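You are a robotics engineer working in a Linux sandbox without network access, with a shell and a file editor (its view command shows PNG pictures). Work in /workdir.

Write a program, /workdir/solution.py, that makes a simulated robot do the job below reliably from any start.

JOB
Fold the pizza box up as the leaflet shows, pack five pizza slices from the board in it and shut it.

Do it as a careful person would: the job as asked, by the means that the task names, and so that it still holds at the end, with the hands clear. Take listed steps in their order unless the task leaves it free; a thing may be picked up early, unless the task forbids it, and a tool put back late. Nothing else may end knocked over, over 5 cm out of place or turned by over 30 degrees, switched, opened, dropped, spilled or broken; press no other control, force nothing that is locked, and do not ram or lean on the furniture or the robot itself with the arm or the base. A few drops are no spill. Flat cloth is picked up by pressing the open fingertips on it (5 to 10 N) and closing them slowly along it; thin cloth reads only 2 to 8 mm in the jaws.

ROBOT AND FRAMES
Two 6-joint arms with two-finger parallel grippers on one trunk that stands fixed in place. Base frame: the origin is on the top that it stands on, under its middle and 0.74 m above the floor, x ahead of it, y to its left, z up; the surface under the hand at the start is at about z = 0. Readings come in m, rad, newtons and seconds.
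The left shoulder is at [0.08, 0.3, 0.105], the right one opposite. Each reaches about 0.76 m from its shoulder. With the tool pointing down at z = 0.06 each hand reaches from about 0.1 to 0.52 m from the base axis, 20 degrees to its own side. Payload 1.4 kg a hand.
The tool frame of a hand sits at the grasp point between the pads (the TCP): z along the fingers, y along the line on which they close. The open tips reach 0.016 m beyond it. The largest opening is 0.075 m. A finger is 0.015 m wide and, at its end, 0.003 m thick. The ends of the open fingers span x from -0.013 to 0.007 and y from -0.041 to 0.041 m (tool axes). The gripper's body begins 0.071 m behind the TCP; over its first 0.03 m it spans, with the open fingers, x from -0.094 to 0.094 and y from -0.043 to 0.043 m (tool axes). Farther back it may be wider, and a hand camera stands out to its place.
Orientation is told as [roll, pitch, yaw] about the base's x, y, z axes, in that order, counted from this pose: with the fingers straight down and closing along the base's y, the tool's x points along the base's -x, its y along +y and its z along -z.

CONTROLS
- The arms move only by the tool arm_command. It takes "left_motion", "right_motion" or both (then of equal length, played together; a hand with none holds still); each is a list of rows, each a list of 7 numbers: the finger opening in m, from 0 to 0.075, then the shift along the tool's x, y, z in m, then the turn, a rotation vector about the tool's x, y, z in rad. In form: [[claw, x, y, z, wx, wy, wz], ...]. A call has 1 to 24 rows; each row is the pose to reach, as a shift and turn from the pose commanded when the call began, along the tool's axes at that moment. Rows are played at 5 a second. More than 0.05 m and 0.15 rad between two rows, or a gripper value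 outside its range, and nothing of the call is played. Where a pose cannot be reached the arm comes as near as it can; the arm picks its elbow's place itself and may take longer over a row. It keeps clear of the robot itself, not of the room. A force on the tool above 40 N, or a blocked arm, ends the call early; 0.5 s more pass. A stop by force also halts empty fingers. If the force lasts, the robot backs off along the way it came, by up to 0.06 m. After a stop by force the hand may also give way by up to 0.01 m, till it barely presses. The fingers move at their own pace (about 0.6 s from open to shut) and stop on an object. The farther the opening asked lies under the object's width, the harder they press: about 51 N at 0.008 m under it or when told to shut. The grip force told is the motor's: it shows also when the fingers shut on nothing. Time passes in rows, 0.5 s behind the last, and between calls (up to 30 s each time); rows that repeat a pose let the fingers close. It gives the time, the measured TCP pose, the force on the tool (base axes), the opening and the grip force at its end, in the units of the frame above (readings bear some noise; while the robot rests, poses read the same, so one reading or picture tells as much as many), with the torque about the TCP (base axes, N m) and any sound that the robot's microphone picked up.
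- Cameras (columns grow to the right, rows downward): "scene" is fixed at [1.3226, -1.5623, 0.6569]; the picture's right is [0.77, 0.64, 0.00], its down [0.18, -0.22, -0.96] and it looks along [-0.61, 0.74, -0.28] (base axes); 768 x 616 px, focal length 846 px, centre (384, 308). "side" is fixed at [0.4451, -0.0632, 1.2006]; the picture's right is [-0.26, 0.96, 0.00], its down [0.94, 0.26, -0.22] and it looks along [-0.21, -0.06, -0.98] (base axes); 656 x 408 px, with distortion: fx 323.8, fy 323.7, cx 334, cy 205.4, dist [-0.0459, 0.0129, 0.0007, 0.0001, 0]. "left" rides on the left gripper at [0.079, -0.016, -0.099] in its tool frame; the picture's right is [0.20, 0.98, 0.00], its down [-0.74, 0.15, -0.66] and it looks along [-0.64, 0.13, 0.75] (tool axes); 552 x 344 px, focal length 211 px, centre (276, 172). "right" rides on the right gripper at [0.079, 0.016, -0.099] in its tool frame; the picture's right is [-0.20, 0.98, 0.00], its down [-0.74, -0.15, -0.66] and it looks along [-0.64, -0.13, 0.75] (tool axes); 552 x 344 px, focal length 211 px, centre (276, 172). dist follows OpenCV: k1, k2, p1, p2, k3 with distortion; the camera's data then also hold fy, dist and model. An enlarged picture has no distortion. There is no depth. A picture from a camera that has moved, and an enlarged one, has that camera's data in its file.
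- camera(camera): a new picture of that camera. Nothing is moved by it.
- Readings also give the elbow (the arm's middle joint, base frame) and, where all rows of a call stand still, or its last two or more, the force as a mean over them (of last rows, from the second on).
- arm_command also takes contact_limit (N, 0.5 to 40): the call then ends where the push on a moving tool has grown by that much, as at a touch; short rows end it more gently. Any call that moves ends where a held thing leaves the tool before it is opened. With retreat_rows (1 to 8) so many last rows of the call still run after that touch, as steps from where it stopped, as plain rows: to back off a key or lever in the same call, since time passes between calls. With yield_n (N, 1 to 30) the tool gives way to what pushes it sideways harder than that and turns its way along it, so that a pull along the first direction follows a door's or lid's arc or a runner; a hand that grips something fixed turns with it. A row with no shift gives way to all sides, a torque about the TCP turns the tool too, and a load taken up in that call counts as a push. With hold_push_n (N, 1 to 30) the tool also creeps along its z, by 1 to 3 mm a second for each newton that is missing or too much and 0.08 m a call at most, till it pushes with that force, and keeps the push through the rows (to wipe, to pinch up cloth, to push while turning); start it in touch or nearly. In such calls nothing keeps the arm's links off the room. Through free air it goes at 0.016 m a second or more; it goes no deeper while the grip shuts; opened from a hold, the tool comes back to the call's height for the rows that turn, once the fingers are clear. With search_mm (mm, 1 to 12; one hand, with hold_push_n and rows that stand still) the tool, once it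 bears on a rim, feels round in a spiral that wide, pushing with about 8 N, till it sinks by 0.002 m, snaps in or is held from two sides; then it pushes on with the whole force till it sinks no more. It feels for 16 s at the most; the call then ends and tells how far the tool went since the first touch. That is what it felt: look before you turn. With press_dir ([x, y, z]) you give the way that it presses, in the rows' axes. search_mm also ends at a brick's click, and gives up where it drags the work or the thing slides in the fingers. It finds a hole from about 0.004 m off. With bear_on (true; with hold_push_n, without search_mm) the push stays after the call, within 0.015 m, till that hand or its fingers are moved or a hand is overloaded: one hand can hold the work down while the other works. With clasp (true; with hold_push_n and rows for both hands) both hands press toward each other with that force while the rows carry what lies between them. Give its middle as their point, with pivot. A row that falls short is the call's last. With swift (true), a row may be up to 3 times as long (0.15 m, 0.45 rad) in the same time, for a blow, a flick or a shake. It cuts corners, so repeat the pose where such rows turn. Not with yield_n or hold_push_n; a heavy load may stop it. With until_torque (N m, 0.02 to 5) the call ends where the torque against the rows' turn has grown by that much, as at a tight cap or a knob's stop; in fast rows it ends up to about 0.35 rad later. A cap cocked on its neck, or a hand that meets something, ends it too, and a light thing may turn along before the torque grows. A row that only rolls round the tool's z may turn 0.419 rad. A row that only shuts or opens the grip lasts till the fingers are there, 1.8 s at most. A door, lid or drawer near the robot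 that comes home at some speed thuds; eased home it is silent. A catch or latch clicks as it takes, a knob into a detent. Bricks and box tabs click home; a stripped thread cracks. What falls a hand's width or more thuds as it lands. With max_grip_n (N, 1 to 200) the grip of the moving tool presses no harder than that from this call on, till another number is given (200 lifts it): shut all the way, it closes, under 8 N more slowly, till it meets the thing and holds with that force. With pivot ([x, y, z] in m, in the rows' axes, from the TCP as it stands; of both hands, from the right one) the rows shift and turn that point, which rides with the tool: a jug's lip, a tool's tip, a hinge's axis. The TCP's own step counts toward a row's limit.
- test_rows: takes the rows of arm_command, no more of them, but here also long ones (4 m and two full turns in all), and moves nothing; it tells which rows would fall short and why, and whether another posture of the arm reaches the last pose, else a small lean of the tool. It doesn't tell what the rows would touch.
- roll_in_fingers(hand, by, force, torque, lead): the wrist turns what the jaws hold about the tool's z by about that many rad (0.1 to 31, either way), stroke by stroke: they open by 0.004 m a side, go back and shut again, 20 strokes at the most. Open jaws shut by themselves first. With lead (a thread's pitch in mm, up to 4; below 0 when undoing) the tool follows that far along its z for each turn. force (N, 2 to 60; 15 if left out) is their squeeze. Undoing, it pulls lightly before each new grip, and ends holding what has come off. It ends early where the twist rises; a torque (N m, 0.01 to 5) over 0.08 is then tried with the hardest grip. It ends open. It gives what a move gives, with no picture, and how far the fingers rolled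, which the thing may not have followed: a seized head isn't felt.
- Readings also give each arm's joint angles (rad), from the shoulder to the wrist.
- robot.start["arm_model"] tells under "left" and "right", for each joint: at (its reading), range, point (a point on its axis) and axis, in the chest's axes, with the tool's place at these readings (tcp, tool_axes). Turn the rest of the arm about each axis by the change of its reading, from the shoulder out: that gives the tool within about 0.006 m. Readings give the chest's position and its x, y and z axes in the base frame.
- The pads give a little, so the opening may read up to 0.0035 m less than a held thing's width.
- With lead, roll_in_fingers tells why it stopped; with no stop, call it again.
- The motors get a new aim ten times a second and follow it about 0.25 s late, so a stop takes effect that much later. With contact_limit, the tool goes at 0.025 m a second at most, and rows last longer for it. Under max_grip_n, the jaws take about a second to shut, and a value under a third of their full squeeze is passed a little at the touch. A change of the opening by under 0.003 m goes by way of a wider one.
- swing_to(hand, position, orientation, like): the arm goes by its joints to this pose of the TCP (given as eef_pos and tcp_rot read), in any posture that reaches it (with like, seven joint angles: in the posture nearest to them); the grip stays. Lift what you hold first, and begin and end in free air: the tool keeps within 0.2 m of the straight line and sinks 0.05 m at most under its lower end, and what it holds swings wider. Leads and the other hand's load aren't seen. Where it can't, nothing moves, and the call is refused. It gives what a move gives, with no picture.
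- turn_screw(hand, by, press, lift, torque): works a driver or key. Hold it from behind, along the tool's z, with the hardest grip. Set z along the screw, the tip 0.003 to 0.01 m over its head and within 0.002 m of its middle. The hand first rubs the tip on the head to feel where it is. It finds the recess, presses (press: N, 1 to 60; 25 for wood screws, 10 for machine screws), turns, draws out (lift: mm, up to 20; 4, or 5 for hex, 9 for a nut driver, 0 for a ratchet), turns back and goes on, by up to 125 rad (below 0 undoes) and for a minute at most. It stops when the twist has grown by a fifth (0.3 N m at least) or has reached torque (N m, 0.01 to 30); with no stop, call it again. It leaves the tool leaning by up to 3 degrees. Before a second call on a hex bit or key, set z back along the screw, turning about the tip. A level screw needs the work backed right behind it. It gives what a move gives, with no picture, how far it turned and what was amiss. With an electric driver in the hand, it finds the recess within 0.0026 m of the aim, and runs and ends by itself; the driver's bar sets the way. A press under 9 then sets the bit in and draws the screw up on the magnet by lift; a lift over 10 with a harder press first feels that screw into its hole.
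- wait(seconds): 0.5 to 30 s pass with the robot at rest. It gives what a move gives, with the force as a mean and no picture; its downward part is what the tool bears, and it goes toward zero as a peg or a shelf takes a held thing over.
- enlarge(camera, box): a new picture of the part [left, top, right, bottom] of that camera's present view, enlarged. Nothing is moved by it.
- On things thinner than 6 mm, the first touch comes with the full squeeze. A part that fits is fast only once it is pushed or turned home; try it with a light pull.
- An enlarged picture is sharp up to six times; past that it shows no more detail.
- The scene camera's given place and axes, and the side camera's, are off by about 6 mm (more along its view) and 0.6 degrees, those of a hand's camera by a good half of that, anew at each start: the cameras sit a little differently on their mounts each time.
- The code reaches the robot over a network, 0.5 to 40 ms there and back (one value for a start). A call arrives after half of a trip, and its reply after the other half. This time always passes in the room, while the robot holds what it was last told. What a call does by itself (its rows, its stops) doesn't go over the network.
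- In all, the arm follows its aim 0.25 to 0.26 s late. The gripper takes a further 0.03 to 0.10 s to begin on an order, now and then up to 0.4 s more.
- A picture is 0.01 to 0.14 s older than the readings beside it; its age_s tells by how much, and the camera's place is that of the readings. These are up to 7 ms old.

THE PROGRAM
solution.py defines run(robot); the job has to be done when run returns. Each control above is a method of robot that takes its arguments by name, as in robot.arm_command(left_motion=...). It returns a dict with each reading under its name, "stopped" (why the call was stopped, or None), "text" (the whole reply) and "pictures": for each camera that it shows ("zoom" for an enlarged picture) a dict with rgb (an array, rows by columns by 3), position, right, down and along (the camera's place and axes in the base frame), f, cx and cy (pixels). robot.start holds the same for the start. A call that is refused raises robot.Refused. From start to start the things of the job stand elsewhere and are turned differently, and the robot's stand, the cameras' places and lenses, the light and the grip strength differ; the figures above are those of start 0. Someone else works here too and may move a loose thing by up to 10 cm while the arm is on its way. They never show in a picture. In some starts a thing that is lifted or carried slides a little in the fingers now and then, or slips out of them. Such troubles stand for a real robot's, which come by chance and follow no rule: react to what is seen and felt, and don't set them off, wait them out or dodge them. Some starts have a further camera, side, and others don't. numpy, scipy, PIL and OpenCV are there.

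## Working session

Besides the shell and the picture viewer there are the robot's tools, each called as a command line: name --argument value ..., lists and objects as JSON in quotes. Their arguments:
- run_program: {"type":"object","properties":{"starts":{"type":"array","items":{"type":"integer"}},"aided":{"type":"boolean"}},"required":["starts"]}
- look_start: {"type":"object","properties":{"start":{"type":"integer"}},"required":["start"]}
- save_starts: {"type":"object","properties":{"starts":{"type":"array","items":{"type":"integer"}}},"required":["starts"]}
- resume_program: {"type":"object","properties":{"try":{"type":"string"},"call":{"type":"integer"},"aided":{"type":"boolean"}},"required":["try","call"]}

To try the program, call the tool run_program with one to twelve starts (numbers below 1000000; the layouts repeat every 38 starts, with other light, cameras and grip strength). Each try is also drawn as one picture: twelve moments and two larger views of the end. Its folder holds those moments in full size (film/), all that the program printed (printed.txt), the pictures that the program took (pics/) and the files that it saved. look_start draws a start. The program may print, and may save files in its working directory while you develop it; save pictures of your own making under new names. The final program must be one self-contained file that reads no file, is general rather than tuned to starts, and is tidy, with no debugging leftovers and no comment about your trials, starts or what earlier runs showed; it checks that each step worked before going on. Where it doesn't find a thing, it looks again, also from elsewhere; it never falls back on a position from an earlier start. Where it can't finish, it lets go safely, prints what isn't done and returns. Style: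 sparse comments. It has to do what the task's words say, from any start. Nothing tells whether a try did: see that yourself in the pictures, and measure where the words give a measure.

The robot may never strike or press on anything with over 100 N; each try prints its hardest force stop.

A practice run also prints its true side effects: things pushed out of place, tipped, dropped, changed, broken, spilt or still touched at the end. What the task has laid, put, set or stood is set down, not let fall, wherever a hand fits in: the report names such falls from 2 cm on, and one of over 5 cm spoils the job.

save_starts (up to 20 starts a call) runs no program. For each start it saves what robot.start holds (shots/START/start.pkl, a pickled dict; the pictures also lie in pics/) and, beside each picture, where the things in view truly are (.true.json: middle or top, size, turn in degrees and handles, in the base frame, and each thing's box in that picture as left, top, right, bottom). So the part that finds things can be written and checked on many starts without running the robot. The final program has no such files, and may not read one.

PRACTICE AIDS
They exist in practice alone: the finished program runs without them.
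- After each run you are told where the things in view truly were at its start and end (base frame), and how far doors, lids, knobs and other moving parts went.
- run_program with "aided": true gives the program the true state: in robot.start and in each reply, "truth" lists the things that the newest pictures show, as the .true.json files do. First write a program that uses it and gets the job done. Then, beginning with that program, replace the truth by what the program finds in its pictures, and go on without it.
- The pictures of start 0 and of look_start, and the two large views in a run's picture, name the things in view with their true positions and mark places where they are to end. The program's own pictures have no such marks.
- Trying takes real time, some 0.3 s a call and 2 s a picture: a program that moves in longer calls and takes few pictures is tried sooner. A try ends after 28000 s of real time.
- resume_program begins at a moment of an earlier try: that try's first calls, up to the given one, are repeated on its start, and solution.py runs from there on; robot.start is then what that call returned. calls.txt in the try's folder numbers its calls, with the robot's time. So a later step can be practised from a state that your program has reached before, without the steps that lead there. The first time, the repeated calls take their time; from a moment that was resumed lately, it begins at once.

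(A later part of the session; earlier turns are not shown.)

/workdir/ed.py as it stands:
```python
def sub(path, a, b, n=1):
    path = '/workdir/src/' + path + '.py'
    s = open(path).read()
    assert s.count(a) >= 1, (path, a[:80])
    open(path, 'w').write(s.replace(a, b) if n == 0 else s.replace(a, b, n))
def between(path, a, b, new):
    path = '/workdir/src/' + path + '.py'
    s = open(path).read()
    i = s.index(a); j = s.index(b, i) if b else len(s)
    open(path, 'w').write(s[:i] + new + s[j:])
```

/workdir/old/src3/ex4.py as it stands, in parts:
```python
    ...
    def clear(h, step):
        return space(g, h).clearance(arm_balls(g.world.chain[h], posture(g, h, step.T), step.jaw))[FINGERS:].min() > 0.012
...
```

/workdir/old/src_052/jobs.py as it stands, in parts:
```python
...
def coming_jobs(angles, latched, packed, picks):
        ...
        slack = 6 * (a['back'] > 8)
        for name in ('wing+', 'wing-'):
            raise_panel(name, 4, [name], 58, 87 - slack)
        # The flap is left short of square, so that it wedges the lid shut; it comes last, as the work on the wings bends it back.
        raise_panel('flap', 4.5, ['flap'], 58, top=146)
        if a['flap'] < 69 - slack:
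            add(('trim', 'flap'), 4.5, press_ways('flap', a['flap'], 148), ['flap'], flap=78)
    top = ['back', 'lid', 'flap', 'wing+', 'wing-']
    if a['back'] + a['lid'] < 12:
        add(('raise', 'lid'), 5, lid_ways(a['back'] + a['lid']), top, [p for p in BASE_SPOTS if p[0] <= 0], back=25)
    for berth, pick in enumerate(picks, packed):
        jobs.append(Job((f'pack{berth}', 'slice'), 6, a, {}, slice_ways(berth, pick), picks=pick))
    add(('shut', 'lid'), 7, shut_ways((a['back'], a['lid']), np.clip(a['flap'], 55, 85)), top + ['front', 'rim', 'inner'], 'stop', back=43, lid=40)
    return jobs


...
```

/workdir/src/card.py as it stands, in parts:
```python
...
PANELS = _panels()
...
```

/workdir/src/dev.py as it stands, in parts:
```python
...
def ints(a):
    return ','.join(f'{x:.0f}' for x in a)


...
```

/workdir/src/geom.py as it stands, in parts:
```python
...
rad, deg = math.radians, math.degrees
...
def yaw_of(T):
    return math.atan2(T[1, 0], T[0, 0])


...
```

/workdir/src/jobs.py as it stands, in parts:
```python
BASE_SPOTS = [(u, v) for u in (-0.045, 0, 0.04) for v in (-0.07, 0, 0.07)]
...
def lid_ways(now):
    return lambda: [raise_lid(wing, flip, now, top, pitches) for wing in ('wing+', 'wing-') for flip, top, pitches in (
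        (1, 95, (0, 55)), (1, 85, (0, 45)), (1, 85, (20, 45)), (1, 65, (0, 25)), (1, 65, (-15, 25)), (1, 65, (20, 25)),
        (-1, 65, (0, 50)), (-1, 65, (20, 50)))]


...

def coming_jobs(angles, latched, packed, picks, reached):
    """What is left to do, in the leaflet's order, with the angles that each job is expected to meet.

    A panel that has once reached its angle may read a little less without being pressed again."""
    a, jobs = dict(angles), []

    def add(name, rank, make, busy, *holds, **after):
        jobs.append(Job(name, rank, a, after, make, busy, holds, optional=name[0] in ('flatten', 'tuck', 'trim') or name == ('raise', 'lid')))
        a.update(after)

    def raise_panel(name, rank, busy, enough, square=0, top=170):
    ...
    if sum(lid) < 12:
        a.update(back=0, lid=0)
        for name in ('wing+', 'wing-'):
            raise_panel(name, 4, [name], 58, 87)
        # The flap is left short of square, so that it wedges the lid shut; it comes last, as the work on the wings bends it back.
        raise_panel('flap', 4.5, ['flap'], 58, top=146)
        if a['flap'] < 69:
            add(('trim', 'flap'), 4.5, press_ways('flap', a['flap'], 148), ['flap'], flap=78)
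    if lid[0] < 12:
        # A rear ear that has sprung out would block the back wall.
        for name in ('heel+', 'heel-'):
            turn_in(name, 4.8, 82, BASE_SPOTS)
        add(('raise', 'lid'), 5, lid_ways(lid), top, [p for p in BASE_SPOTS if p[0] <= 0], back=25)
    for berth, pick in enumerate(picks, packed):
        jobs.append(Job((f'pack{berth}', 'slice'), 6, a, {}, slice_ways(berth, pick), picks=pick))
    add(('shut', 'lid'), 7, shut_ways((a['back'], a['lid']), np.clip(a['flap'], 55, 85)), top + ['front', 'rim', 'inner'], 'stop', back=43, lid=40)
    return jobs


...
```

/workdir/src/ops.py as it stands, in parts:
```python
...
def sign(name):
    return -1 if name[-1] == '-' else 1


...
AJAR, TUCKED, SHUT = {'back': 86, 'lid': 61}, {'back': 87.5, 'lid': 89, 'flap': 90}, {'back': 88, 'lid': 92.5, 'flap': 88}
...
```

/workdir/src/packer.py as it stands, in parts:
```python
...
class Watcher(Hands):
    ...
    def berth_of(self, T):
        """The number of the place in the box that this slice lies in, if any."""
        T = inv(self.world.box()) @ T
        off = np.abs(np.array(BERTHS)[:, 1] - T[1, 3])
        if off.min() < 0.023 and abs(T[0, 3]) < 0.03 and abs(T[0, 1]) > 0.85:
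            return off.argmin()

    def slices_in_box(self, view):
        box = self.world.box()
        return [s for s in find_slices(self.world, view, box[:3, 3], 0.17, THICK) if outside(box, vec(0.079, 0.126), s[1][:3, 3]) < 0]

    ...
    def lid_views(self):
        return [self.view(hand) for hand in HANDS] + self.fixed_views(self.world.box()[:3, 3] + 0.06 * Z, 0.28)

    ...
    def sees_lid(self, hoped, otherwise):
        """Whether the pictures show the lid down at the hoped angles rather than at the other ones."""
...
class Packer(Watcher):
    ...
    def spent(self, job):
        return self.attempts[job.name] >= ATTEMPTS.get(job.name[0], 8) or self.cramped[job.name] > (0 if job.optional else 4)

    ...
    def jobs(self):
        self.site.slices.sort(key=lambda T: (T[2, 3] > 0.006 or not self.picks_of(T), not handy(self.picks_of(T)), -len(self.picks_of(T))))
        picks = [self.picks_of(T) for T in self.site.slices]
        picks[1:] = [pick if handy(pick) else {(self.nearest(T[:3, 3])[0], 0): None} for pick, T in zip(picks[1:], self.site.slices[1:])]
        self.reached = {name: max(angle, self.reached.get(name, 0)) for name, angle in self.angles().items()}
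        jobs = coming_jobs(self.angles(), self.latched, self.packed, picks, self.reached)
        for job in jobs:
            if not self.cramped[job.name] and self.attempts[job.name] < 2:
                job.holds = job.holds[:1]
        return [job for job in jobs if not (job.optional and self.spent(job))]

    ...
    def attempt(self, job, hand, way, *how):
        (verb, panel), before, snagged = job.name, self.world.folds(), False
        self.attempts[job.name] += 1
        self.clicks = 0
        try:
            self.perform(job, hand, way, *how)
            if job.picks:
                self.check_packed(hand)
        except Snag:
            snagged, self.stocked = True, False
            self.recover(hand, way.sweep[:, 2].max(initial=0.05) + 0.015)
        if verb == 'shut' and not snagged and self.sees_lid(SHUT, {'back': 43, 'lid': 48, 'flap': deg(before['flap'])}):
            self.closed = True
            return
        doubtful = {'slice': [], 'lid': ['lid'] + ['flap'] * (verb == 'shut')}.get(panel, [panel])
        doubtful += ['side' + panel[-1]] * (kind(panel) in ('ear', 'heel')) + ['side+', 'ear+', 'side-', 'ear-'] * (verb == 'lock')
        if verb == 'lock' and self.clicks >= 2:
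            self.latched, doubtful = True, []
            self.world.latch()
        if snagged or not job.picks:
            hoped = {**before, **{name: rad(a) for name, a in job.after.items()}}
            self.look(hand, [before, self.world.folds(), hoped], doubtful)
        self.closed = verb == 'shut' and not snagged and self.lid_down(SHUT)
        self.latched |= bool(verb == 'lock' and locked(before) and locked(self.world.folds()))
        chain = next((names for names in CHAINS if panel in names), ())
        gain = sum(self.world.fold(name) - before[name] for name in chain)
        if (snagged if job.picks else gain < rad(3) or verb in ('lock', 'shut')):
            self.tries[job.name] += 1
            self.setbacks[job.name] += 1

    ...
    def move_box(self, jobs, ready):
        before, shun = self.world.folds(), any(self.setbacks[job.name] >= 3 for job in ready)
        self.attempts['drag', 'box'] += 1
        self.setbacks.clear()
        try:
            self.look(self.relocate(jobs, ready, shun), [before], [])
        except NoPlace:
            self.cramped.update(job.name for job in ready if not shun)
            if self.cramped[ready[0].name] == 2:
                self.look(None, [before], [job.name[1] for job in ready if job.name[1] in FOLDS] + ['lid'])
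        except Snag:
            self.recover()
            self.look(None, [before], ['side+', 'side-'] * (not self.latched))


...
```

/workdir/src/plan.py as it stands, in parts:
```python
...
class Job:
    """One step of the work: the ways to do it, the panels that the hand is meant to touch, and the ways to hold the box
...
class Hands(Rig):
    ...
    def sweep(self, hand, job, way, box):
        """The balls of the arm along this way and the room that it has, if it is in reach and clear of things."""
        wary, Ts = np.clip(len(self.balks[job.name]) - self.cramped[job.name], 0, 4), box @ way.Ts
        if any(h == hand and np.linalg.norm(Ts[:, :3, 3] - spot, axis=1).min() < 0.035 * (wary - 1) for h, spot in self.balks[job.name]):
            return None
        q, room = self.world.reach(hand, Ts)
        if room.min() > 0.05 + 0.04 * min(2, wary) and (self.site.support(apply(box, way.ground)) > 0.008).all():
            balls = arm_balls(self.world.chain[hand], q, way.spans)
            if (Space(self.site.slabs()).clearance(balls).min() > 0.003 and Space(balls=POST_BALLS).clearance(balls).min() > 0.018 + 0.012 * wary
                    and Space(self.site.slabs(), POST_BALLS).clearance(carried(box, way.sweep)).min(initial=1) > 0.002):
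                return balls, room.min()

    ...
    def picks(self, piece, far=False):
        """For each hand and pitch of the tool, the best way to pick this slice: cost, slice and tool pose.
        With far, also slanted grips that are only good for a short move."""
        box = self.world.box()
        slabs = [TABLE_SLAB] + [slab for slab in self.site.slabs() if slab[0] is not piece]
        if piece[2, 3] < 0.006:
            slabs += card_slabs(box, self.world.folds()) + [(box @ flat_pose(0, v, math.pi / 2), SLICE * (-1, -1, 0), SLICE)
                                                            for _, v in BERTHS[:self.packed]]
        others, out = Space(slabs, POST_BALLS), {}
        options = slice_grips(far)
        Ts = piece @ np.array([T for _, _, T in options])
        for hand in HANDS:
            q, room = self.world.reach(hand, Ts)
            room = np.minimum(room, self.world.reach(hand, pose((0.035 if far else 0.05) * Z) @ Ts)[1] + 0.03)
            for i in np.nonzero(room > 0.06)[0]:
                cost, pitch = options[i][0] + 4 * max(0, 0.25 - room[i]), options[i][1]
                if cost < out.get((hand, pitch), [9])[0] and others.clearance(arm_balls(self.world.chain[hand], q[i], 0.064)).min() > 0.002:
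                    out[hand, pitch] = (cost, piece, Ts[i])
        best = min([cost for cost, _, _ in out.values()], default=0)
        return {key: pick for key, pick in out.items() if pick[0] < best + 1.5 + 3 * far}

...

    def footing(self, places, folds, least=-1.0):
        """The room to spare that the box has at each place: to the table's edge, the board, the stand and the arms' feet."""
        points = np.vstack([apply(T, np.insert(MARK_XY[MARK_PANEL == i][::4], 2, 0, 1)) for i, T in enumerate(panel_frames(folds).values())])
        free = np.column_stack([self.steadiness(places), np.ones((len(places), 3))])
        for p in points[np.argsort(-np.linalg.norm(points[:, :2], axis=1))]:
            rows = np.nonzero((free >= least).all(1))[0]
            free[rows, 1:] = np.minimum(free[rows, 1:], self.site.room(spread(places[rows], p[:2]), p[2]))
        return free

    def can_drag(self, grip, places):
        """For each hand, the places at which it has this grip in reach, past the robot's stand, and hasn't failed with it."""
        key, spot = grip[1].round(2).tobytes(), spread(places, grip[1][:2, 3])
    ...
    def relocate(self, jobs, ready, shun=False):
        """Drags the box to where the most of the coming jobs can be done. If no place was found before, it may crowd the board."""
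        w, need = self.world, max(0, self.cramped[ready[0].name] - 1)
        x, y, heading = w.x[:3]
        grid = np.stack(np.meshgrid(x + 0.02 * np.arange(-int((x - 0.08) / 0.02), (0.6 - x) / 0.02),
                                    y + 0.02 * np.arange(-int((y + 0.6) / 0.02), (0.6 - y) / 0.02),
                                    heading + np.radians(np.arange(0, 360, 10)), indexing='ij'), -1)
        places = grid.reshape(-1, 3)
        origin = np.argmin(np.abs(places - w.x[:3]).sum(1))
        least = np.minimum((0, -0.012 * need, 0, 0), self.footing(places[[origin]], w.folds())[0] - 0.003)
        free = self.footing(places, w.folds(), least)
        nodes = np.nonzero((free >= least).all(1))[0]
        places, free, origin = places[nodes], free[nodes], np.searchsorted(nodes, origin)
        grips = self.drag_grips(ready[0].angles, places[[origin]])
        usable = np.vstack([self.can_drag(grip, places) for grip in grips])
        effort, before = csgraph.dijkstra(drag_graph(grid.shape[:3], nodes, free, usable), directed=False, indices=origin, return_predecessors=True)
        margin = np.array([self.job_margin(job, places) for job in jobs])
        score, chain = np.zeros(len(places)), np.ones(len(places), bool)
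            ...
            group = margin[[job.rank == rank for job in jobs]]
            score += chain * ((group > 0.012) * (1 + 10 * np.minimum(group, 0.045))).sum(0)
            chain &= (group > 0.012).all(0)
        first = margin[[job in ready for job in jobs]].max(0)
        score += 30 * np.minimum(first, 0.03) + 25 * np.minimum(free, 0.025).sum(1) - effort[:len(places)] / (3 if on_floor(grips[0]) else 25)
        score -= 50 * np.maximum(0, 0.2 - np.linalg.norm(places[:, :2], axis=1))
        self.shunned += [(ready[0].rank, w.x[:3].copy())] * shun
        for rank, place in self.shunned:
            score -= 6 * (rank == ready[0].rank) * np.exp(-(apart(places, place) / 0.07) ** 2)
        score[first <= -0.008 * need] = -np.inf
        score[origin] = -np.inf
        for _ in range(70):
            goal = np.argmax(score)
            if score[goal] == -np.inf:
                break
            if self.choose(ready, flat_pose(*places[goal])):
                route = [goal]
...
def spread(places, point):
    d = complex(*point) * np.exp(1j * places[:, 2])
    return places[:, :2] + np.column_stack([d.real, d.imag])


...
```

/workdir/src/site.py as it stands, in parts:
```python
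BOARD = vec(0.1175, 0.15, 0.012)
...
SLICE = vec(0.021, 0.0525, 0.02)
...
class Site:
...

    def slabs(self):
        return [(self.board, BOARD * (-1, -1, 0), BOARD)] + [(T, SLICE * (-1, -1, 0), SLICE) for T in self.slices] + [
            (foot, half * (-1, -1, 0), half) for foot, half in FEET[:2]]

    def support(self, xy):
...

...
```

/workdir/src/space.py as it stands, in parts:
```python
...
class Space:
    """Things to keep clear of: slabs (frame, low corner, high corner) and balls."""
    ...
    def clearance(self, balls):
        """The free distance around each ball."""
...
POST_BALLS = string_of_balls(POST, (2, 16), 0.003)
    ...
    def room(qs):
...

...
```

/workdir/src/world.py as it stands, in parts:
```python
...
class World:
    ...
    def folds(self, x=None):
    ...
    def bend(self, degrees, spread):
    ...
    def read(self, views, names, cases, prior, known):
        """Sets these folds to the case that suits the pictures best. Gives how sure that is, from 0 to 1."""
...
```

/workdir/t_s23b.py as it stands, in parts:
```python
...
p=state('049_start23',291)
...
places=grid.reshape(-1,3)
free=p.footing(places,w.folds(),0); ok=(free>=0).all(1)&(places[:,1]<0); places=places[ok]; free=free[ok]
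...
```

```bash
cd /workdir && cat src/rig.py
```

```text
STIFFNESS = vec(200, 220, 220, 13.2, 11, 10)
OPEN = 0.075


class Snag(Exception):
    """A move that did not go as planned."""


class Overload(Snag):
    """A move that was stopped by force."""


def other(hand):
    return HANDS[1 - HANDS.index(hand)]


def tip_pose(point, R, side=0.0):
    """The tool pose that puts the fingertips' middle (or the spot `side` along the tool's y) at the point."""
    return pose(point - R @ vec(0, side, TIP), R)


class Step:
    """One aim of a hand: true tool pose, opening asked, a force to exert at a point, and the opening expected."""

    def __init__(self, T, jaw, force=(0, 0, 0), at=None, span=None):
        self.T, self.jaw, self.span = T, jaw, jaw if span is None else span
        self.at = apply(T, (0, 0, TIP)) if at is None else at
        self.wrench = np.r_[force, np.cross(self.at - T[:3, 3], force)]

    def placed(self, frame, vigour=1.0):
        return Step(frame @ self.T, self.jaw, vigour * frame[:3, :3] @ self.wrench[:3], apply(frame, self.at), self.span)


class Rig:
    """Moves the hands in true coordinates, allowing for the arms' errors and softness."""

    def __init__(self, robot):
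        self.robot, self.now = robot, robot.start
        self.lenses = {name: View(name, picture, None) for name, picture in robot.start['pictures'].items()}
        self.fixed = [name for name in self.lenses if name not in HANDS]
        self.world = World(robot.start)
        self.command, self.aim, self.synced = {}, {}, {}
        self.carrying, self.clicks = None, 0
        for hand in HANDS:
            self.rebase(hand, min(OPEN, self.now[hand + '_width']))

    def call(self, name, **args):
        reply = getattr(self.robot, name)(**args)
        if 'left_eef_pos' in reply:
            self.clicks += sum(line.count('click') for line in reply['text'].splitlines() if line.startswith('heard'))
            self.now = reply
        return reply

    def tool(self, hand):
        return self.world.tool(hand, self.now)

    def width(self, hand):
        return self.now[hand + '_width']

    def posture(self, hand, T=None):
        return self.world.chain[hand].joints([self.aim[hand].T if T is None else T])[0][0]

    def balls(self, hand):
        return arm_balls(self.world.chain[hand], self.posture(hand), self.width(hand))

    def rebase(self, hand, jaw):
        self.command[hand], self.aim[hand], self.synced[hand] = read_pose(self.now, hand), Step(self.tool(hand), jaw), False

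    def motor_poses(self, hand, steps):
        chain = self.world.chain[hand]
        out = []
        for step, q in zip(steps, self.world.motor_joints(hand, [s.T for s in steps])):
            if step.wrench.any():
                q = q + chain.jacobian(q).T @ step.wrench / STIFFNESS
            out.append(chain.forward(np.clip(q, chain.range[:, 0] + 0.03, chain.range[:, 1] - 0.03)))
        return out

    def between(self, hand, steps, pace, twist):
        """Fills in rows between the steps, so that none is longer than pace (m) and twist (rad)."""
        out, a = [], self.aim[hand]
        for b in steps:
            jaw = a.jaw if abs(b.jaw - a.jaw) < 0.0032 and b.jaw > 0 else b.jaw
            d, angle = gap(a.T, b.T)
            n = max(1, math.ceil(max(d / pace, angle / twist, np.abs(b.wrench - a.wrench)[:3].max() / 5) - 0.01))
            for s in np.arange(1, n + 1) / n:
                out.append(Step(blend(a.T, b.T, s), jaw))
                out[-1].wrench = a.wrench + s * (b.wrench - a.wrench)
            a = out[-1]
        return out

    def move(self, hand, *steps, pace=0.03, twist=0.145, rest=0, **options):
        rows = self.between(hand, steps, pace, twist)
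        rows += rows[-1:] * rest
        todo = list(zip(self.motor_poses(hand, rows), rows))
        while todo:
            part, last = [], self.command[hand]
            while todo and len(part) < 24:
                T, row = todo[0]
                d, angle = gap(last, T)
                n = math.ceil(max(d / 0.049, angle / 0.149))
                last = blend(last, T, 1 / n) if n > 1 else todo.pop(0)[0]
                part.append((last, row))
            shifts = [inv(self.command[hand]) @ T for T, _ in part]
            motion = [[float(np.clip(row.jaw, 0, OPEN)), *D[:3, 3].tolist(), *rotvec(D[:3, :3]).tolist()]
                      for D, (_, row) in zip(shifts, part)]
            reply = self.call('arm_command', **{hand + '_motion': motion}, **options)
            self.command[hand], self.aim[hand] = part[-1]
            slip = re.search(r'row (\d+).*held thing left', reply['stopped'] or '')
            if slip and self.carrying != hand:
                todo = part[int(slip[1]):] + todo
                self.command = {h: read_pose(self.now, h) for h in HANDS}
            elif reply['stopped'] or any('out of reach' in key for key in reply):
                for h in HANDS if reply['stopped'] else [hand]:
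                    self.rebase(h, self.aim[h].jaw)
                raise (Overload if 'force' in (reply['stopped'] or '') else Snag)(reply['stopped'] or 'out of reach')

    def swing(self, hand, T):
        M = self.motor_poses(hand, [Step(T, 0)])[0]
        like = np.insert(self.posture(hand, M), 2, 0).tolist()
        orientation = Rotation.from_matrix(M[:3, :3] @ DOWN).as_euler('xyz').tolist()
        try:
            reply = self.call('swing_to', hand=hand, position=M[:3, 3].tolist(), orientation=orientation, like=like)
        except self.robot.Refused:
            return
        if reply['stopped']:
            self.rebase(hand, self.aim[hand].jaw)
            raise Snag(reply['stopped'])
        self.command[hand], self.aim[hand], self.synced[hand] = M, Step(T, self.aim[hand].jaw), True

    def feel(self, hand, step, spot, height, stay=0):
        """Touches down with this spot of the tool on something of known height. Gives the error that remains."""
        self.move(hand, Step(shifted(step.T, 0.006 * Z), step.jaw), rest=1)
        free = self.now[hand + '_force'][2]
        for dz in np.arange(0, -0.022, -0.003):
            self.move(hand, Step(shifted(step.T, dz * Z), step.jaw, -7 * Z), pace=0.004, rest=1)
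            push = self.now[hand + '_force'][2] - free
            if push > 3.5:
                break
        else:
            raise Snag('nothing under the finger')
        height -= 0.00015 * push
        self.world.felt(hand, self.now, spot, height, 0.0007)
        here = self.tool(hand)
        self.aim[hand] = Step(here, step.jaw, -7 * Z)
        for force in (11, 15, 19, 22, 25):
            if self.now[hand + '_force'][2] - free < stay:
                self.move(hand, Step(here, step.jaw, -force * Z), rest=1)
        return apply(here, spot)[2] - height

    def view(self, camera, around=None, half=0.3):
        if around is None:
            return View(camera, self.call('camera', camera=camera)['pictures'][camera], self.now)
        whole = self.lenses[camera]
        centre, depth = whole.project(self.world.eye(whole), np.asarray(around, float))
        size = np.minimum(whole.size, whole.size / whole.size[0] * 2 * half * whole.f / depth)
        corner = np.clip(centre - size / 2, 0, whole.size - size)
        box = [int(a) for a in (*corner, *(corner + size))]
        return View(camera, self.call('enlarge', camera=camera, box=box)['pictures']['zoom'], self.now)
```

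```bash
cd /workdir && cat fk.sh; ls shots | tr '\n' ' '; cat build.sh; cat src/e18.py | head -120; nproc
```

```text
#!/bin/bash
for n in "$@"; do OMP_NUM_THREADS=1 timeout 900 python3 fake.py $n > f$n.txt 2>&1; done
0 1 10 11 12 13 14 15 16 17 18 19 2 20 21 22 23 24 25 26 27 3 4 5 6 7 8 9 #!/bin/bash
cd /workdir; : > solution.py; for f in geom kin card body world space rig ops site plan jobs sight packer "$@"; do cat src/$f.py >> solution.py; done; python3 -m py_compile solution.py


@hook(Hands, 'drag')
def _(old, self, hand, grip, places, free):
    log('   to', hand[0], 'floor' * int(on_floor(grip)), ints(places[-1] * [1e3, 1e3, 57.3]))
    return old(self, hand, grip, places, free)


@hook(Packer, 'work')
def _(old, self):
    if OPT.get('floor'):
        jobs = self.jobs()
        self.move_box(jobs, ready_jobs(jobs))
    old(self)


@hook(Hands, 'play')
def _(old, self, hand, move, box, vigour):
    if OPT.get('abort') and self.job_name[0] == 'lock' and isinstance(move, Until) and len(move.runs) > 6:
        if OPT.pop('abort') == 'pinch':
            s = move.steps[0]
            old(self, hand, Move(Step(shifted(s.T, -0.001 * X), 0.011), rest=4), box, vigour)
        raise Snag('FORCED')
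    old(self, hand, move, box, vigour)


def run(robot):
    OPT['limit'] = 9000
    logged_run(robot)
2
```

save_starts --starts '[29,30,33,35]'

```text
shots/29: start.pkl, pics/000_scene.true.json, pics/000_right.true.json, pics/000_left.true.json, pics/000_side.true.json
shots/30: start.pkl, pics/000_scene.true.json, pics/000_right.true.json, pics/000_left.true.json, pics/000_side.true.json
shots/33: start.pkl, pics/000_scene.true.json, pics/000_right.true.json, pics/000_left.true.json, pics/000_side.true.json
shots/35: start.pkl, pics/000_scene.true.json, pics/000_right.true.json, pics/000_left.true.json, pics/000_side.true.json
```

```bash
cd /workdir && cat fake.py
```

```text
"""Kinematic stand-in for the robot, to test the planning."""
import pickle, sys, json, glob, time
for f in 'geom kin card body world space rig ops site plan jobs sight packer'.split():
    exec(compile(open(f'/workdir/src/{f}.py').read(), f'src/{f}.py', 'exec'))
np.set_printoptions(suppress=True, precision=1, linewidth=200)
def things(n):
    T = {}; sl = {}
    for f in glob.glob(f'/workdir/shots/{n}/pics/*.true.json'):
        for t in json.load(open(f))['things']:
            T[t['name']] = t
            if t['name'] == 'pizza slice': sl[tuple(t['centre'])] = t
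    return T, list(sl.values())
class Fake:
    class Refused(Exception): pass
    def __init__(self, n):
        self.start = pickle.load(open(f'/workdir/shots/{n}/start.pkl', 'rb'))
        self.chain = {h: Chain(self.start, h) for h in HANDS}
        self.T = {h: read_pose(self.start, h) for h in HANDS}
        self.w = {h: 0.075 for h in HANDS}
        self.t = 0
    def reply(self):
        r = dict(stopped=None, text='heard: click, click', time=self.t)
        for h in HANDS:
            r[h + '_eef_pos'] = self.T[h][:3, 3]; r[h + '_tcp_rot'] = Rotation.from_matrix(self.T[h][:3, :3] @ DOWN).as_euler('xyz')
            r[h + '_joint angles'] = np.insert(self.chain[h].joints([self.T[h]])[0][0], 2, 0)
            r[h + '_width'] = self.w[h]; r[h + '_force'] = np.zeros(3)
        return r
    def arm_command(self, **a):
        for h in HANDS:
            if h + '_motion' in a:
                row = a[h + '_motion'][-1]
                self.T[h] = self.T[h] @ pose(row[1:4], turn(row[4:], 1.0)); self.w[h] = max(row[0], 0.042 if a.get('max_grip_n') == SOFT_GRIP else 0.003)
                self.t += 0.5 + 0.2 * len(a[h + '_motion'])
        return self.reply()
    def swing_to(self, hand, position, orientation, like):
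        self.T[hand] = pose(position, Rotation.from_euler('xyz', orientation).as_matrix() @ DOWN)
        return self.reply()
class Sim(Packer):
    def feel(self, hand, step, spot, height, stay=0):
        self.move(hand, step); return 0.0
    def check_box(self, hand): return self.world.box()
    def check_slice(self, hand, piece): return piece
    def check_packed(self, hand): self.packed += 1
    def follow_box(self): pass
    def sees_lid(self, *o):
        self.world.bend(SHUT, 0); return True
    def find_pizza(self):
        if not self.site.slices: raise Stuck('no pizza')
    def look(self, hand, likely, doubtful):
        if len(likely) > 1:
            for name, a in (likely[0] if self.failed else likely[2]).items():
                if self.job.name[0] == 'crack' and name == self.job.name[1] and not self.failed: a = likely[1][name]
                self.world.assume(self.world.index(name), a, 0)
    def bring_nearer(self, piece):
        t = time.process_time(); self.save('a')
        try: spot = super().bring_nearer(piece)
        except Snag as e:
            print('SNAG', e); raise
        self.site.slices.append(spot); print('nearer', (piece[:2, 3] * 1e3).round(), (spot[:2, 3] * 1e3).round(), f'cpu {time.process_time() - t:.1f}')
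    def save(self, tag):
        pickle.dump((self.world.x, self.site.slices, self.robot.T, self.robot.w, self.holding, self.packed), open(f'/workdir/fail{self.n}{tag}.pkl', 'wb'))
    def perform(self, *a):
        try: super().perform(*a)
        except Snag as e:
            self.failed = True; print('SNAG', e, end=' '); raise
    def attempt(self, job, hand, way, *a):
        self.job, self.failed, t = job, False, time.process_time(); self.save('a')
        super().attempt(job, hand, way, *a)
        print(f'{job.name[0]} {job.name[1]} {hand[0]} cost {way.cost:.1f} t={self.now["time"]:.0f} cpu {time.process_time() - t:.1f}', flush=True)
        if self.failed: __import__('shutil').copy(f'/workdir/fail{self.n}a.pkl', f'/workdir/fail{self.n}.pkl')
    def relocate(self, jobs, ready, shun):
        t = time.process_time(); self.save('a')
        try: h = super().relocate(jobs, ready, shun)
        except Snag as e:
            print('SNAG', e, [j.name for j in ready], flush=True); __import__('shutil').copy(f'/workdir/fail{self.n}a.pkl', f'/workdir/fail{self.n}.pkl')
            pass
            raise
        print(f'#{h[0]}', *(self.world.x[:3] * [1e3, 1e3, 57.3]).round().astype(int), f'cpu {time.process_time() - t:.1f}', flush=True)
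def setup(n):
    T, sl = things(n)
    g = Sim(Fake(n)); g.n = n
    b = T.get('board') or dict(centre=np.mean([t['centre'] for t in sl], 0), yaw=sl[0]['yaw'])
    g.site = Site(*pickle.load(open('/workdir/tables.pkl', 'rb'))[n], flat_pose(*b['centre'][:2], rad(b['yaw'])), [pose(vec(*t['centre']) - 0.01 * Z, turn(Z, rad(t['yaw']))) for t in sl])
    g.packed = 5 - len(sl)
    g.world.put_box(flat_pose(*T['pizza box']['centre'][:2], rad(T['pizza box']['yaw'] - 90)))
    return g
def restore(n):
    g = setup(n)
    g.world.x, g.site.slices, g.robot.T, g.robot.w, g.holding, g.packed = pickle.load(open(f'/workdir/fail{n}.pkl', 'rb'))
    g.now = g.robot.reply()
    for h in HANDS: g.rebase(h, g.robot.w[h])
    return g
if __name__ == '__main__':
    g = (restore if sys.argv[2:] else setup)(int(sys.argv[1]))
    try:
        g.work(); print('DONE', round(g.now['time']), 'drags', g.attempts['drag', 'box'], 'cpu', round(time.process_time()))
    except Stuck as e:
        print('STUCK', e)
```

```bash
cd /workdir && cat > p24a.py <<'EOF'
from ed import *
sub('jobs', "def coming_jobs(angles, latched, packed, picks, reached):", "def coming_jobs(angles, latched, packed, picks, reached, spent):")
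sub('jobs', """        jobs.append(Job(name, rank, a, after, make, busy, holds, optional=name[0] in ('flatten', 'tuck', 'trim') or name == ('raise', 'lid')))
        a.update(after)
""", """        job = Job(name, rank, a, after, make, busy, holds, optional=name[0] in ('flatten', 'tuck', 'trim'))
        if not (spent(job) and (job.optional or name == ('raise', 'lid'))):
            jobs.append(job)
            a.update(after)
""")
sub('jobs', "    if lid[0] < 12:\n", "    if lid[0] < 12 and not packed:\n")
sub('jobs', "[p for p in BASE_SPOTS if p[0] <= 0], back=25)", "[p for p in BASE_SPOTS if p[0] <= 0], 'side', back=25)")
sub('jobs', "    add(('shut', 'lid'), 7,", """    if a['back'] + a['lid'] < 12:
        add(('lift', 'lid'), 6.5, lid_ways(lid), top, 'side', back=25)
    add(('shut', 'lid'), 7,""")
sub('packer', "self.packed, picks, self.reached)", "self.packed, picks, self.reached, self.spent)")
sub('packer', "        return [job for job in jobs if not (job.optional and self.spent(job))]", "        return jobs")
sub('packer', """        if verb == 'shut' and not snagged and self.sees_lid(SHUT, {'back': 43, 'lid': 48, 'flap': deg(before['flap'])}):
""", """        if verb == 'shut' and self.sees_pizza_in_box():
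            snagged = True
            self.world.bend({name: deg(before[name]) for name in SHUT}, 0.2)
        if verb == 'shut' and not snagged and self.sees_lid(SHUT, {'back': 43, 'lid': 48, 'flap': deg(before['flap'])}):
""")
sub('packer', """    def follow_box(self):
""", """    def sees_pizza_in_box(self):
        return any(len({self.berth_of(T) for _, T in self.slices_in_box(view)} - {None}) > 2 for view in self.lid_views())

    def follow_box(self):
""")
sub('packer', """        self.setbacks.clear()
""", """        self.setbacks.clear()
        self.stocked &= all(T[2, 3] > 0.006 for T in self.site.slices)
""")
sub('site', """    def slabs(self):
        return [(self.board, BOARD * (-1, -1, 0), BOARD)] + [(T, SLICE * (-1, -1, 0), SLICE) for T in self.slices] + [""",
"""    def slabs(self, without=None):
        return [(self.board, BOARD * (-1, -1, 0), BOARD)] + [(T, SLICE * (-1, -1, 0), SLICE) for T in self.slices if T is not without] + [""")
sub('plan', "[slab for slab in self.site.slabs() if slab[0] is not piece]", "self.site.slabs(piece)")
sub('plan', """            if (Space(self.site.slabs()).clearance(balls).min() > 0.003 and Space(balls=POST_BALLS).clearance(balls).min() > 0.018 + 0.012 * wary
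                    and Space(self.site.slabs(), POST_BALLS).clearance""", """            slabs = self.site.slabs(job.picks[hand, way.pitch][1] if job.picks else None)
            if (Space(slabs).clearance(balls).min() > 0.003 and Space(balls=POST_BALLS).clearance(balls).min() > 0.018 + 0.012 * wary
                    and Space(slabs, POST_BALLS).clearance""")
sub('plan', """to the table's edge, the board, the stand and the arms' feet.\"\"\"""", """to the table's edge, the board, the stand and the arms' feet,
        and from the roots of flat ears to the table's edge, which would catch them.\"\"\"""")
sub('plan', """self.site.room(spread(places[rows], p[:2]), p[2]))
        return free
""", """self.site.room(spread(places[rows], p[:2]), p[2]))
        roots = [(u, sign(name) * 0.17) for name in ('side+', 'side-') if folds[name] < 0.3 for u in (-0.078, 0.078)]
        edge = np.min([np.ones(len(places))] + [self.site.support(spread(places, root)) + 0.025 for root in roots], 0)
        return np.column_stack([free, np.maximum(edge, -0.02)])
""")
sub('plan', "rows = np.nonzero((free >= least).all(1))[0]", "rows = np.nonzero((free >= least[:4]).all(1))[0]")
sub('plan', "def footing(self, places, folds, least=-1.0):", "def footing(self, places, folds, least=(-1,) * 5):")
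sub('plan', "np.minimum((0, -0.012 * need, 0, 0), ", "np.minimum((0, -0.012 * need, 0, 0, -1), ")
sub('plan', "score -= 6 * (rank == ready[0].rank)", "score -= 20 * (rank == ready[0].rank)")
sub('e18', """    return old(self, hand, grip, places, free)""", """    log('   path', [ints(p * [1e3, 1e3, 57.3]) for p in places[::2]], 'free', ints(free.min(0) * 1e3), 'table', ints(self.site.table[:2, 3] * 1e3), round(deg(yaw_of(self.site.table))), ints(self.site.half * 1e3))
    return old(self, hand, grip, places, free)""")
EOF
python3 p24a.py && grep -n "footing(" src/*.py && python3 - <<'EOF'
for f in 'geom kin card'.split():
    exec(open(f'/workdir/src/{f}.py').read())
for n in ('side-','ear-','heel-'): print(n, PANELS[n]['point'], PANELS[n]['outline'].min(0), PANELS[n]['outline'].max(0))
EOF
./build.sh dev e18 && (timeout 40 ./fk.sh 25; tail -5 f25.txt)
```

```text
src/plan.py:433:    def footing(self, places, folds, least=(-1,) * 5):
src/plan.py:477:        least = np.minimum((0, -0.012 * need, 0, 0, -1), self.footing(places[[origin]], w.folds())[0] - 0.003)
src/plan.py:478:        free = self.footing(places, w.folds(), least)
src/plan.py:527:                if reach.min() > 0.08 and (self.footing(part, self.world.folds()) >= np.minimum(0.01, free[i:j + 1].min(0)) - 0.003).all():
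side- [ 0.     -0.1265  0.0015] [-0.0764 -0.1757] [ 0.0764 -0.1265]
ear- [0.0758 0.     0.0015] [ 0.0758 -0.1739] [ 0.1355 -0.1306]
heel- [-0.0758  0.      0.0015] [-0.1322 -0.1739] [-0.0758 -0.1306]
press side- l cost 0.8 t=85 cpu 0.0
flatten side- l cost 0.0 t=96 cpu 0.0
crack ear+ l cost 0.0 t=126 cpu 0.2
crack ear- r cost 1.3 t=150 cpu 0.1
tuck ear- r cost 0.8 t=164 cpu 0.1
```

```bash
cd /workdir && python3 - <<'EOF'
from ed import *
sub('packer', "if verb == 'shut' and self.sees_pizza_in_box():", "if verb == 'shut' and not snagged and self.sees_pizza_in_box():")
EOF
./build.sh dev e18
```

```text
(no output)
```

run_program --starts '[33,30,29,35]' --aided true

```text
start 33: the program ran to its end; ended at 1492 s after 679 calls; force stops 7, the hardest at 51 N; side effects: none; picture: runs/057_start33/film.png
truly, at the start (base frame, m): pizza box middle [0.288, -0.412, 0.002], turned 70.0 degrees; pizza slice middle [0.237, -0.076, 0.022], turned 133.0 degrees; pizza box inside top [0.286, -0.411, 0.003], turned 70.0 degrees; pizza slice middle [0.177, -0.019, 0.022], turned 140.0 degrees; pizza slice middle [0.24, 0.116, 0.022], turned 138.0 degrees; pizza slice middle [0.355, 0.013, 0.022], turned 139.0 degrees; pizza slice middle [0.3, 0.067, 0.022], turned 135.0 degrees; pizza box right front ear middle [0.438, -0.306, 0.002], turned to -0.0 degrees (shut 90.0, open 0.0); pizza box right side middle [0.339, -0.27, 0.002], turned to 0.0 degrees (shut 90.0, open 0.0); pizza box front wall middle [0.385, -0.447, 0.002], turned to -0.0 degrees (shut 90.0, open 0.0); pizza box wall top middle [0.412, -0.457, 0.002], turned to -0.0 degrees (shut 90.0, open 0.0); pizza box right back ear middle [0.242, -0.235, 0.002], turned to 0.0 degrees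 (shut 90.0, open 0.0); pizza box inner wall middle [0.437, -0.466, 0.002], turned to -0.0 degrees (shut 90.0, open 0.0); pizza box back wall middle [0.19, -0.376, 0.002], turned to -0.0 degrees (shut 90.0, open 0.0); pizza box right lid wing middle [0.143, -0.209, 0.002], turned to 0.0 degrees (shut 90.0, open 0.0); pizza box left front ear middle [0.335, -0.59, 0.002], turned to -0.0 degrees (shut 90.0, open 0.0)
truly, at the end (base frame, m): pizza box middle [0.368, -0.329, 0.002], turned -45.0 degrees; pizza slice middle [0.237, -0.076, 0.022], turned 133.0 degrees; pizza box inside top [0.37, -0.327, 0.003], turned -45.0 degrees; pizza slice middle [0.177, -0.019, 0.022], turned 140.0 degrees; pizza slice middle [0.24, 0.116, 0.022], turned 138.0 degrees; pizza slice middle [0.355, 0.013, 0.022], turned 139.0 degrees; pizza slice middle [0.3, 0.067, 0.022], turned 135.0 degrees; pizza box left front ear middle [0.238, -0.31, 0.034], turned to 84.5 degrees (shut 90.0, open 0.0); pizza box left side middle [0.273, -0.235, 0.025], turned to 72.6 degrees (shut 90.0, open 0.0); pizza box inner wall middle [0.306, -0.391, 0.057], turned to 70.4 degrees (shut 90.0, open 0.0); pizza box left back ear middle [0.35, -0.192, 0.033], turned to 71.3 degrees (shut 90.0, open 0.0); pizza box wall top middle [0.291, -0.407, 0.043], turned to 33.8 degrees (shut 90.0, open 0.0); pizza box front wall middle [0.302, -0.396, 0.021], turned to 51.3 degrees (shut 90.0, open 0.0); pizza box back wall middle [0.441, -0.255, 0.002], turned to 0.0 degrees (shut 90.0, open 0.0); pizza box right front ear middle [0.385, -0.455, 0.03], turned to 84.2 degrees (shut 90.0, open 0.0); pizza box right back ear middle [0.495, -0.346, 0.029], turned to 88.8 degrees (shut 90.0, open 0.0)
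truly, parts that move: pizza box right front ear turns from 90 (shut) to 0 (open) degrees: -0 at the start, -10 to 155 on the way, 84.2 at the end; pizza box right side turns from 90 (shut) to 0 (open) degrees: 0 at the start, 0 to 140.8 on the way, 82.3 at the end; pizza box front wall turns from 90 (shut) to 0 (open) degrees: -0 at the start, -1.2 to 91.5 on the way, 51.3 at the end; pizza box wall top turns from 90 (shut) to 0 (open) degrees: -0 at the start, -0.4 to 66.6 on the way, 33.8 at the end; pizza box right back ear turns from 90 (shut) to 0 (open) degrees: 0 at the start, -10.3 to 163.8 on the way, 88.8 at the end; pizza box inner wall turns from 90 (shut) to 0 (open) degrees: -0 at the start, -0.9 to 121.7 on the way, 70.4 at the end; pizza box back wall turns from 90 (shut) to 0 (open) degrees: -0 at the start, -1.6 to 1.6 on the way, 0 at the end; pizza box right lid wing turns from 90 (shut) to 0 (open) degrees: 0 at the start, 0 to 0.2 on the way, 0.2 at the end
Not done: the step "lock front" did not succeed; 0 of 5 slices are packed.

start 30: the program ran to its end; ended at 1347 s after 674 calls; force stops 0; side effects: pizza board was pushed out of place; picture: runs/057_start30/film.png
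truly, at the start (base frame, m): pizza box middle [0.231, -0.121, 0.002], turned 60.0 degrees; pizza slice middle [0.454, 0.132, 0.022], turned -27.0 degrees; pizza box inside top [0.23, -0.12, 0.003], turned 60.0 degrees; pizza slice middle [0.471, 0.288, 0.022], turned -29.0 degrees; pizza slice middle [0.545, 0.251, 0.022], turned -22.0 degrees; pizza slice middle [0.385, 0.167, 0.022], turned -23.0 degrees; pizza slice middle [0.525, 0.104, 0.022], turned -24.0 degrees; pizza box inner wall middle [0.369, -0.199, 0.002], turned to -0.0 degrees (shut 90.0, open 0.0); pizza box wall top middle [0.346, -0.186, 0.002], turned to -0.0 degrees (shut 90.0, open 0.0); board middle [0.485, 0.2, 0.006], turned -25.0 degrees; pizza box front wall middle [0.321, -0.172, 0.002], turned to -0.0 degrees (shut 90.0, open 0.0); pizza box left front ear middle [0.248, -0.304, 0.002], turned to -0.0 degrees (shut 90.0, open 0.0); pizza box left side middle [0.157, -0.252, 0.002], turned to 0.0 degrees (shut 90.0, open 0.0); pizza box right front ear middle [0.397, -0.041, 0.002], turned to -0.0 degrees (shut 90.0, open 0.0); pizza box right back ear middle [0.216, 0.061, 0.002], turned to 0.0 degrees (shut 90.0, open 0.0); pizza box right side middle [0.306, 0.011, 0.002], turned to 0.0 degrees (shut 90.0, open 0.0)
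truly, at the end (base frame, m): pizza box middle [0.307, 0.051, 0.002], turned 159.0 degrees; pizza slice middle [0.384, 0.018, 0.013], turned -21.0 degrees; pizza box inside top [0.307, 0.049, 0.003], turned 159.0 degrees; pizza slice middle [0.345, 0.032, 0.013], turned -21.0 degrees; pizza slice middle [0.306, 0.046, 0.013], turned -21.0 degrees; pizza slice middle [0.265, 0.06, 0.013], turned -20.0 degrees; pizza slice middle [0.699, 0.091, 0.022], turned 14.0 degrees; pizza box lid middle [0.238, -0.131, 0.044], turned to -1.0 degrees (shut 90.0, open 0.0); pizza box wall top middle [0.334, 0.122, 0.051], turned to 80.9 degrees (shut 90.0, open 0.0); pizza box lid flap middle [0.214, -0.195, 0.089], turned to 72.7 degrees (shut 90.0, open 0.0); pizza box front wall middle [0.335, 0.125, 0.026], turned to 89.5 degrees (shut 90.0, open 0.0); pizza box inner wall middle [0.333, 0.119, 0.028], turned to 98.1 degrees (shut 90.0, open 0.0); pizza box back wall middle [0.271, -0.045, 0.01], turned to 20.6 degrees (shut 90.0, open 0.0); pizza box right front ear middle [0.243, 0.157, 0.026], turned to 89.6 degrees (shut 90.0, open 0.0); pizza box right lid wing middle [0.126, -0.085, 0.062], turned to 94.0 degrees (shut 90.0, open 0.0); pizza box left lid wing middle [0.353, -0.171, 0.062], turned to 91.5 degrees (shut 90.0, open 0.0)
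truly, parts that move: pizza box inner wall turns from 90 (shut) to 0 (open) degrees: -0 at the start, -0.7 to 110.3 on the way, 98.1 at the end; pizza box wall top turns from 90 (shut) to 0 (open) degrees: -0 at the start, -0 to 96.3 on the way, 80.9 at the end; pizza box front wall turns from 90 (shut) to 0 (open) degrees: -0 at the start, -0.2 to 90.6 on the way, 89.5 at the end; pizza box left front ear turns from 90 (shut) to 0 (open) degrees: -0 at the start, -11.6 to 154.7 on the way, 89.6 at the end; pizza box left side turns from 90 (shut) to 0 (open) degrees: 0 at the start, 0 to 141.5 on the way, 90.1 at the end; pizza box right front ear turns from 90 (shut) to 0 (open) degrees: -0 at the start, -8.8 to 154.7 on the way, 89.6 at the end; pizza box right back ear turns from 90 (shut) to 0 (open) degrees: 0 at the start, -9 to 159.9 on the way, 85.6 at the end; pizza box right side turns from 90 (shut) to 0 (open) degrees: 0 at the start, -0.2 to 140.2 on the way, 89.4 at the end
Not done: the step "pack4 slice" did not succeed; 4 of 5 slices are packed.

start 29: the program ran to its end; ended at 1099 s after 664 calls; force stops 2, the hardest at 40 N; side effects: none; picture: runs/057_start29/film.png
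truly, at the start (base frame, m): pizza box middle [0.235, 0.055, 0.002], turned 56.0 degrees; pizza slice middle [0.278, 0.404, 0.022], turned -45.0 degrees; pizza box inside top [0.233, 0.056, 0.003], turned 56.0 degrees; pizza slice middle [0.404, 0.483, 0.022], turned -51.0 degrees; pizza slice middle [0.459, 0.421, 0.022], turned -44.0 degrees; pizza slice middle [0.385, 0.292, 0.022], turned -46.0 degrees; pizza slice middle [0.329, 0.346, 0.022], turned -49.0 degrees; pizza box left front ear middle [0.236, -0.129, 0.002], turned to -0.0 degrees (shut 90.0, open 0.0); pizza box inner wall middle [0.366, -0.035, 0.002], turned to -0.0 degrees (shut 90.0, open 0.0); pizza box wall top middle [0.344, -0.019, 0.002], turned to -0.0 degrees (shut 90.0, open 0.0); board middle [0.384, 0.397, 0.006], turned -47.0 degrees; pizza box front wall middle [0.321, -0.003, 0.002], turned to -0.0 degrees (shut 90.0, open 0.0); pizza box right lid wing middle [0.145, 0.287, 0.002], turned to 0.0 degrees (shut 90.0, open 0.0); pizza box left side middle [0.15, -0.07, 0.002], turned to 0.0 degrees (shut 90.0, open 0.0); pizza box right back ear middle [0.235, 0.238, 0.002], turned to 0.0 degrees (shut 90.0, open 0.0); pizza box right front ear middle [0.407, 0.121, 0.002], turned to -0.0 degrees (shut 90.0, open 0.0)
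truly, at the end (base frame, m): pizza box middle [0.246, 0.061, 0.002], turned -131.0 degrees; pizza slice middle [0.303, 0.123, 0.013], turned -130.0 degrees; pizza box inside top [0.247, 0.06, 0.003], turned -131.0 degrees; pizza slice middle [0.278, 0.089, 0.013], turned -130.0 degrees; pizza slice middle [0.25, 0.058, 0.013], turned -130.0 degrees; pizza slice middle [0.224, 0.025, 0.013], turned -130.0 degrees; pizza slice middle [0.194, -0.008, 0.013], turned -130.0 degrees; pizza box lid middle [0.251, 0.056, 0.05], turned to 92.7 degrees (shut 90.0, open 0.0); pizza box wall top middle [0.188, 0.11, 0.051], turned to 79.9 degrees (shut 90.0, open 0.0); pizza box lid flap middle [0.194, 0.105, 0.03], turned to 87.0 degrees (shut 90.0, open 0.0); pizza box right front ear middle [0.125, 0.036, 0.026], turned to 89.6 degrees (shut 90.0, open 0.0); pizza box front wall middle [0.185, 0.113, 0.026], turned to 89.5 degrees (shut 90.0, open 0.0); pizza box inner wall middle [0.191, 0.108, 0.028], turned to 99.1 degrees (shut 90.0, open 0.0); pizza box right lid wing middle [0.17, -0.034, 0.032], turned to 92.8 degrees (shut 90.0, open 0.0); pizza box right side middle [0.163, -0.035, 0.026], turned to 89.6 degrees (shut 90.0, open 0.0); pizza box back wall middle [0.307, 0.009, 0.026], turned to 87.4 degrees (shut 90.0, open 0.0)
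truly, parts that move: pizza box left front ear turns from 90 (shut) to 0 (open) degrees: -0 at the start, -7.7 to 155.1 on the way, 89.6 at the end; pizza box inner wall turns from 90 (shut) to 0 (open) degrees: -0 at the start, -0.4 to 111.2 on the way, 99.1 at the end; pizza box wall top turns from 90 (shut) to 0 (open) degrees: -0 at the start, -0.1 to 91.9 on the way, 79.9 at the end; pizza box front wall turns from 90 (shut) to 0 (open) degrees: -0 at the start, -0.2 to 90.7 on the way, 89.5 at the end; pizza box right lid wing turns from 90 (shut) to 0 (open) degrees: 0 at the start, 0 to 161.4 on the way, 92.8 at the end; pizza box left side turns from 90 (shut) to 0 (open) degrees: 0 at the start, -0.2 to 139.6 on the way, 89.4 at the end; pizza box right back ear turns from 90 (shut) to 0 (open) degrees: 0 at the start, -9.6 to 169 on the way, 90.8 at the end; pizza box right front ear turns from 90 (shut) to 0 (open) degrees: -0 at the start, -9.4 to 154.5 on the way, 89.6 at the end
The box is folded, packed and shut.

start 35: the program ran to its end; ended at 1045 s after 642 calls; force stops 2, the hardest at 40 N; side effects: none; picture: runs/057_start35/film.png
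truly, at the start (base frame, m): pizza box middle [0.356, -0.324, 0.002], turned 106.0 degrees; pizza slice middle [0.303, 0.146, 0.022], turned 105.0 degrees; pizza box inside top [0.355, -0.325, 0.003], turned 106.0 degrees; pizza slice middle [0.326, 0.073, 0.022], turned 102.0 degrees; pizza slice middle [0.343, -0.003, 0.022], turned 106.0 degrees; pizza slice middle [0.176, 0.069, 0.022], turned 107.0 degrees; pizza slice middle [0.195, -0.012, 0.022], turned 100.0 degrees; pizza box front wall middle [0.456, -0.296, 0.002], turned to -0.0 degrees (shut 90.0, open 0.0); pizza box wall top middle [0.483, -0.288, 0.002], turned to -0.0 degrees (shut 90.0, open 0.0); pizza box inner wall middle [0.509, -0.281, 0.002], turned to -0.0 degrees (shut 90.0, open 0.0); pizza box right side middle [0.315, -0.179, 0.002], turned to 0.0 degrees (shut 90.0, open 0.0); pizza box right front ear middle [0.416, -0.15, 0.002], turned to -0.0 degrees (shut 90.0, open 0.0); pizza box back wall middle [0.256, -0.353, 0.002], turned to -0.0 degrees (shut 90.0, open 0.0); pizza box left side middle [0.398, -0.47, 0.002], turned to 0.0 degrees (shut 90.0, open 0.0); pizza box left front ear middle [0.499, -0.441, 0.002], turned to -0.0 degrees (shut 90.0, open 0.0); pizza box right back ear middle [0.216, -0.207, 0.002], turned to 0.0 degrees (shut 90.0, open 0.0)
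truly, at the end (base frame, m): pizza box middle [0.343, -0.223, 0.002], turned 164.0 degrees; pizza slice middle [0.425, -0.247, 0.013], turned -16.0 degrees; pizza box inside top [0.342, -0.225, 0.003], turned 164.0 degrees; pizza slice middle [0.384, -0.239, 0.013], turned -16.0 degrees; pizza slice middle [0.341, -0.225, 0.013], turned -15.0 degrees; pizza slice middle [0.3, -0.215, 0.013], turned -15.0 degrees; pizza slice middle [0.26, -0.203, 0.013], turned -15.0 degrees; pizza box lid middle [0.341, -0.23, 0.051], turned to 92.3 degrees (shut 90.0, open 0.0); pizza box wall top middle [0.363, -0.15, 0.051], turned to 83.5 degrees (shut 90.0, open 0.0); pizza box front wall middle [0.364, -0.147, 0.026], turned to 89.4 degrees (shut 90.0, open 0.0); pizza box lid flap middle [0.361, -0.158, 0.031], turned to 87.3 degrees (shut 90.0, open 0.0); pizza box inner wall middle [0.362, -0.154, 0.027], turned to 95.6 degrees (shut 90.0, open 0.0); pizza box back wall middle [0.321, -0.3, 0.026], turned to 87.4 degrees (shut 90.0, open 0.0); pizza box right front ear middle [0.269, -0.124, 0.026], turned to 89.6 degrees (shut 90.0, open 0.0); pizza box left front ear middle [0.457, -0.177, 0.026], turned to 89.6 degrees (shut 90.0, open 0.0); pizza box right lid wing middle [0.225, -0.194, 0.032], turned to 91.5 degrees (shut 90.0, open 0.0)
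truly, parts that move: pizza box front wall turns from 90 (shut) to 0 (open) degrees: -0 at the start, -0.2 to 90.5 on the way, 89.4 at the end; pizza box wall top turns from 90 (shut) to 0 (open) degrees: -0 at the start, -0.1 to 97.1 on the way, 83.5 at the end; pizza box inner wall turns from 90 (shut) to 0 (open) degrees: -0 at the start, -0.1 to 97.9 on the way, 95.6 at the end; pizza box right side turns from 90 (shut) to 0 (open) degrees: 0 at the start, 0 to 141 on the way, 89.7 at the end; pizza box right front ear turns from 90 (shut) to 0 (open) degrees: -0 at the start, -10.3 to 158.1 on the way, 89.6 at the end; pizza box back wall turns from 90 (shut) to 0 (open) degrees: -0 at the start, -1.2 to 90.5 on the way, 87.4 at the end; pizza box left side turns from 90 (shut) to 0 (open) degrees: 0 at the start, 0 to 139.7 on the way, 88.9 at the end; pizza box left front ear turns from 90 (shut) to 0 (open) degrees: -0 at the start, -7.9 to 154.4 on the way, 89.6 at the end
The box is folded, packed and shut.
```

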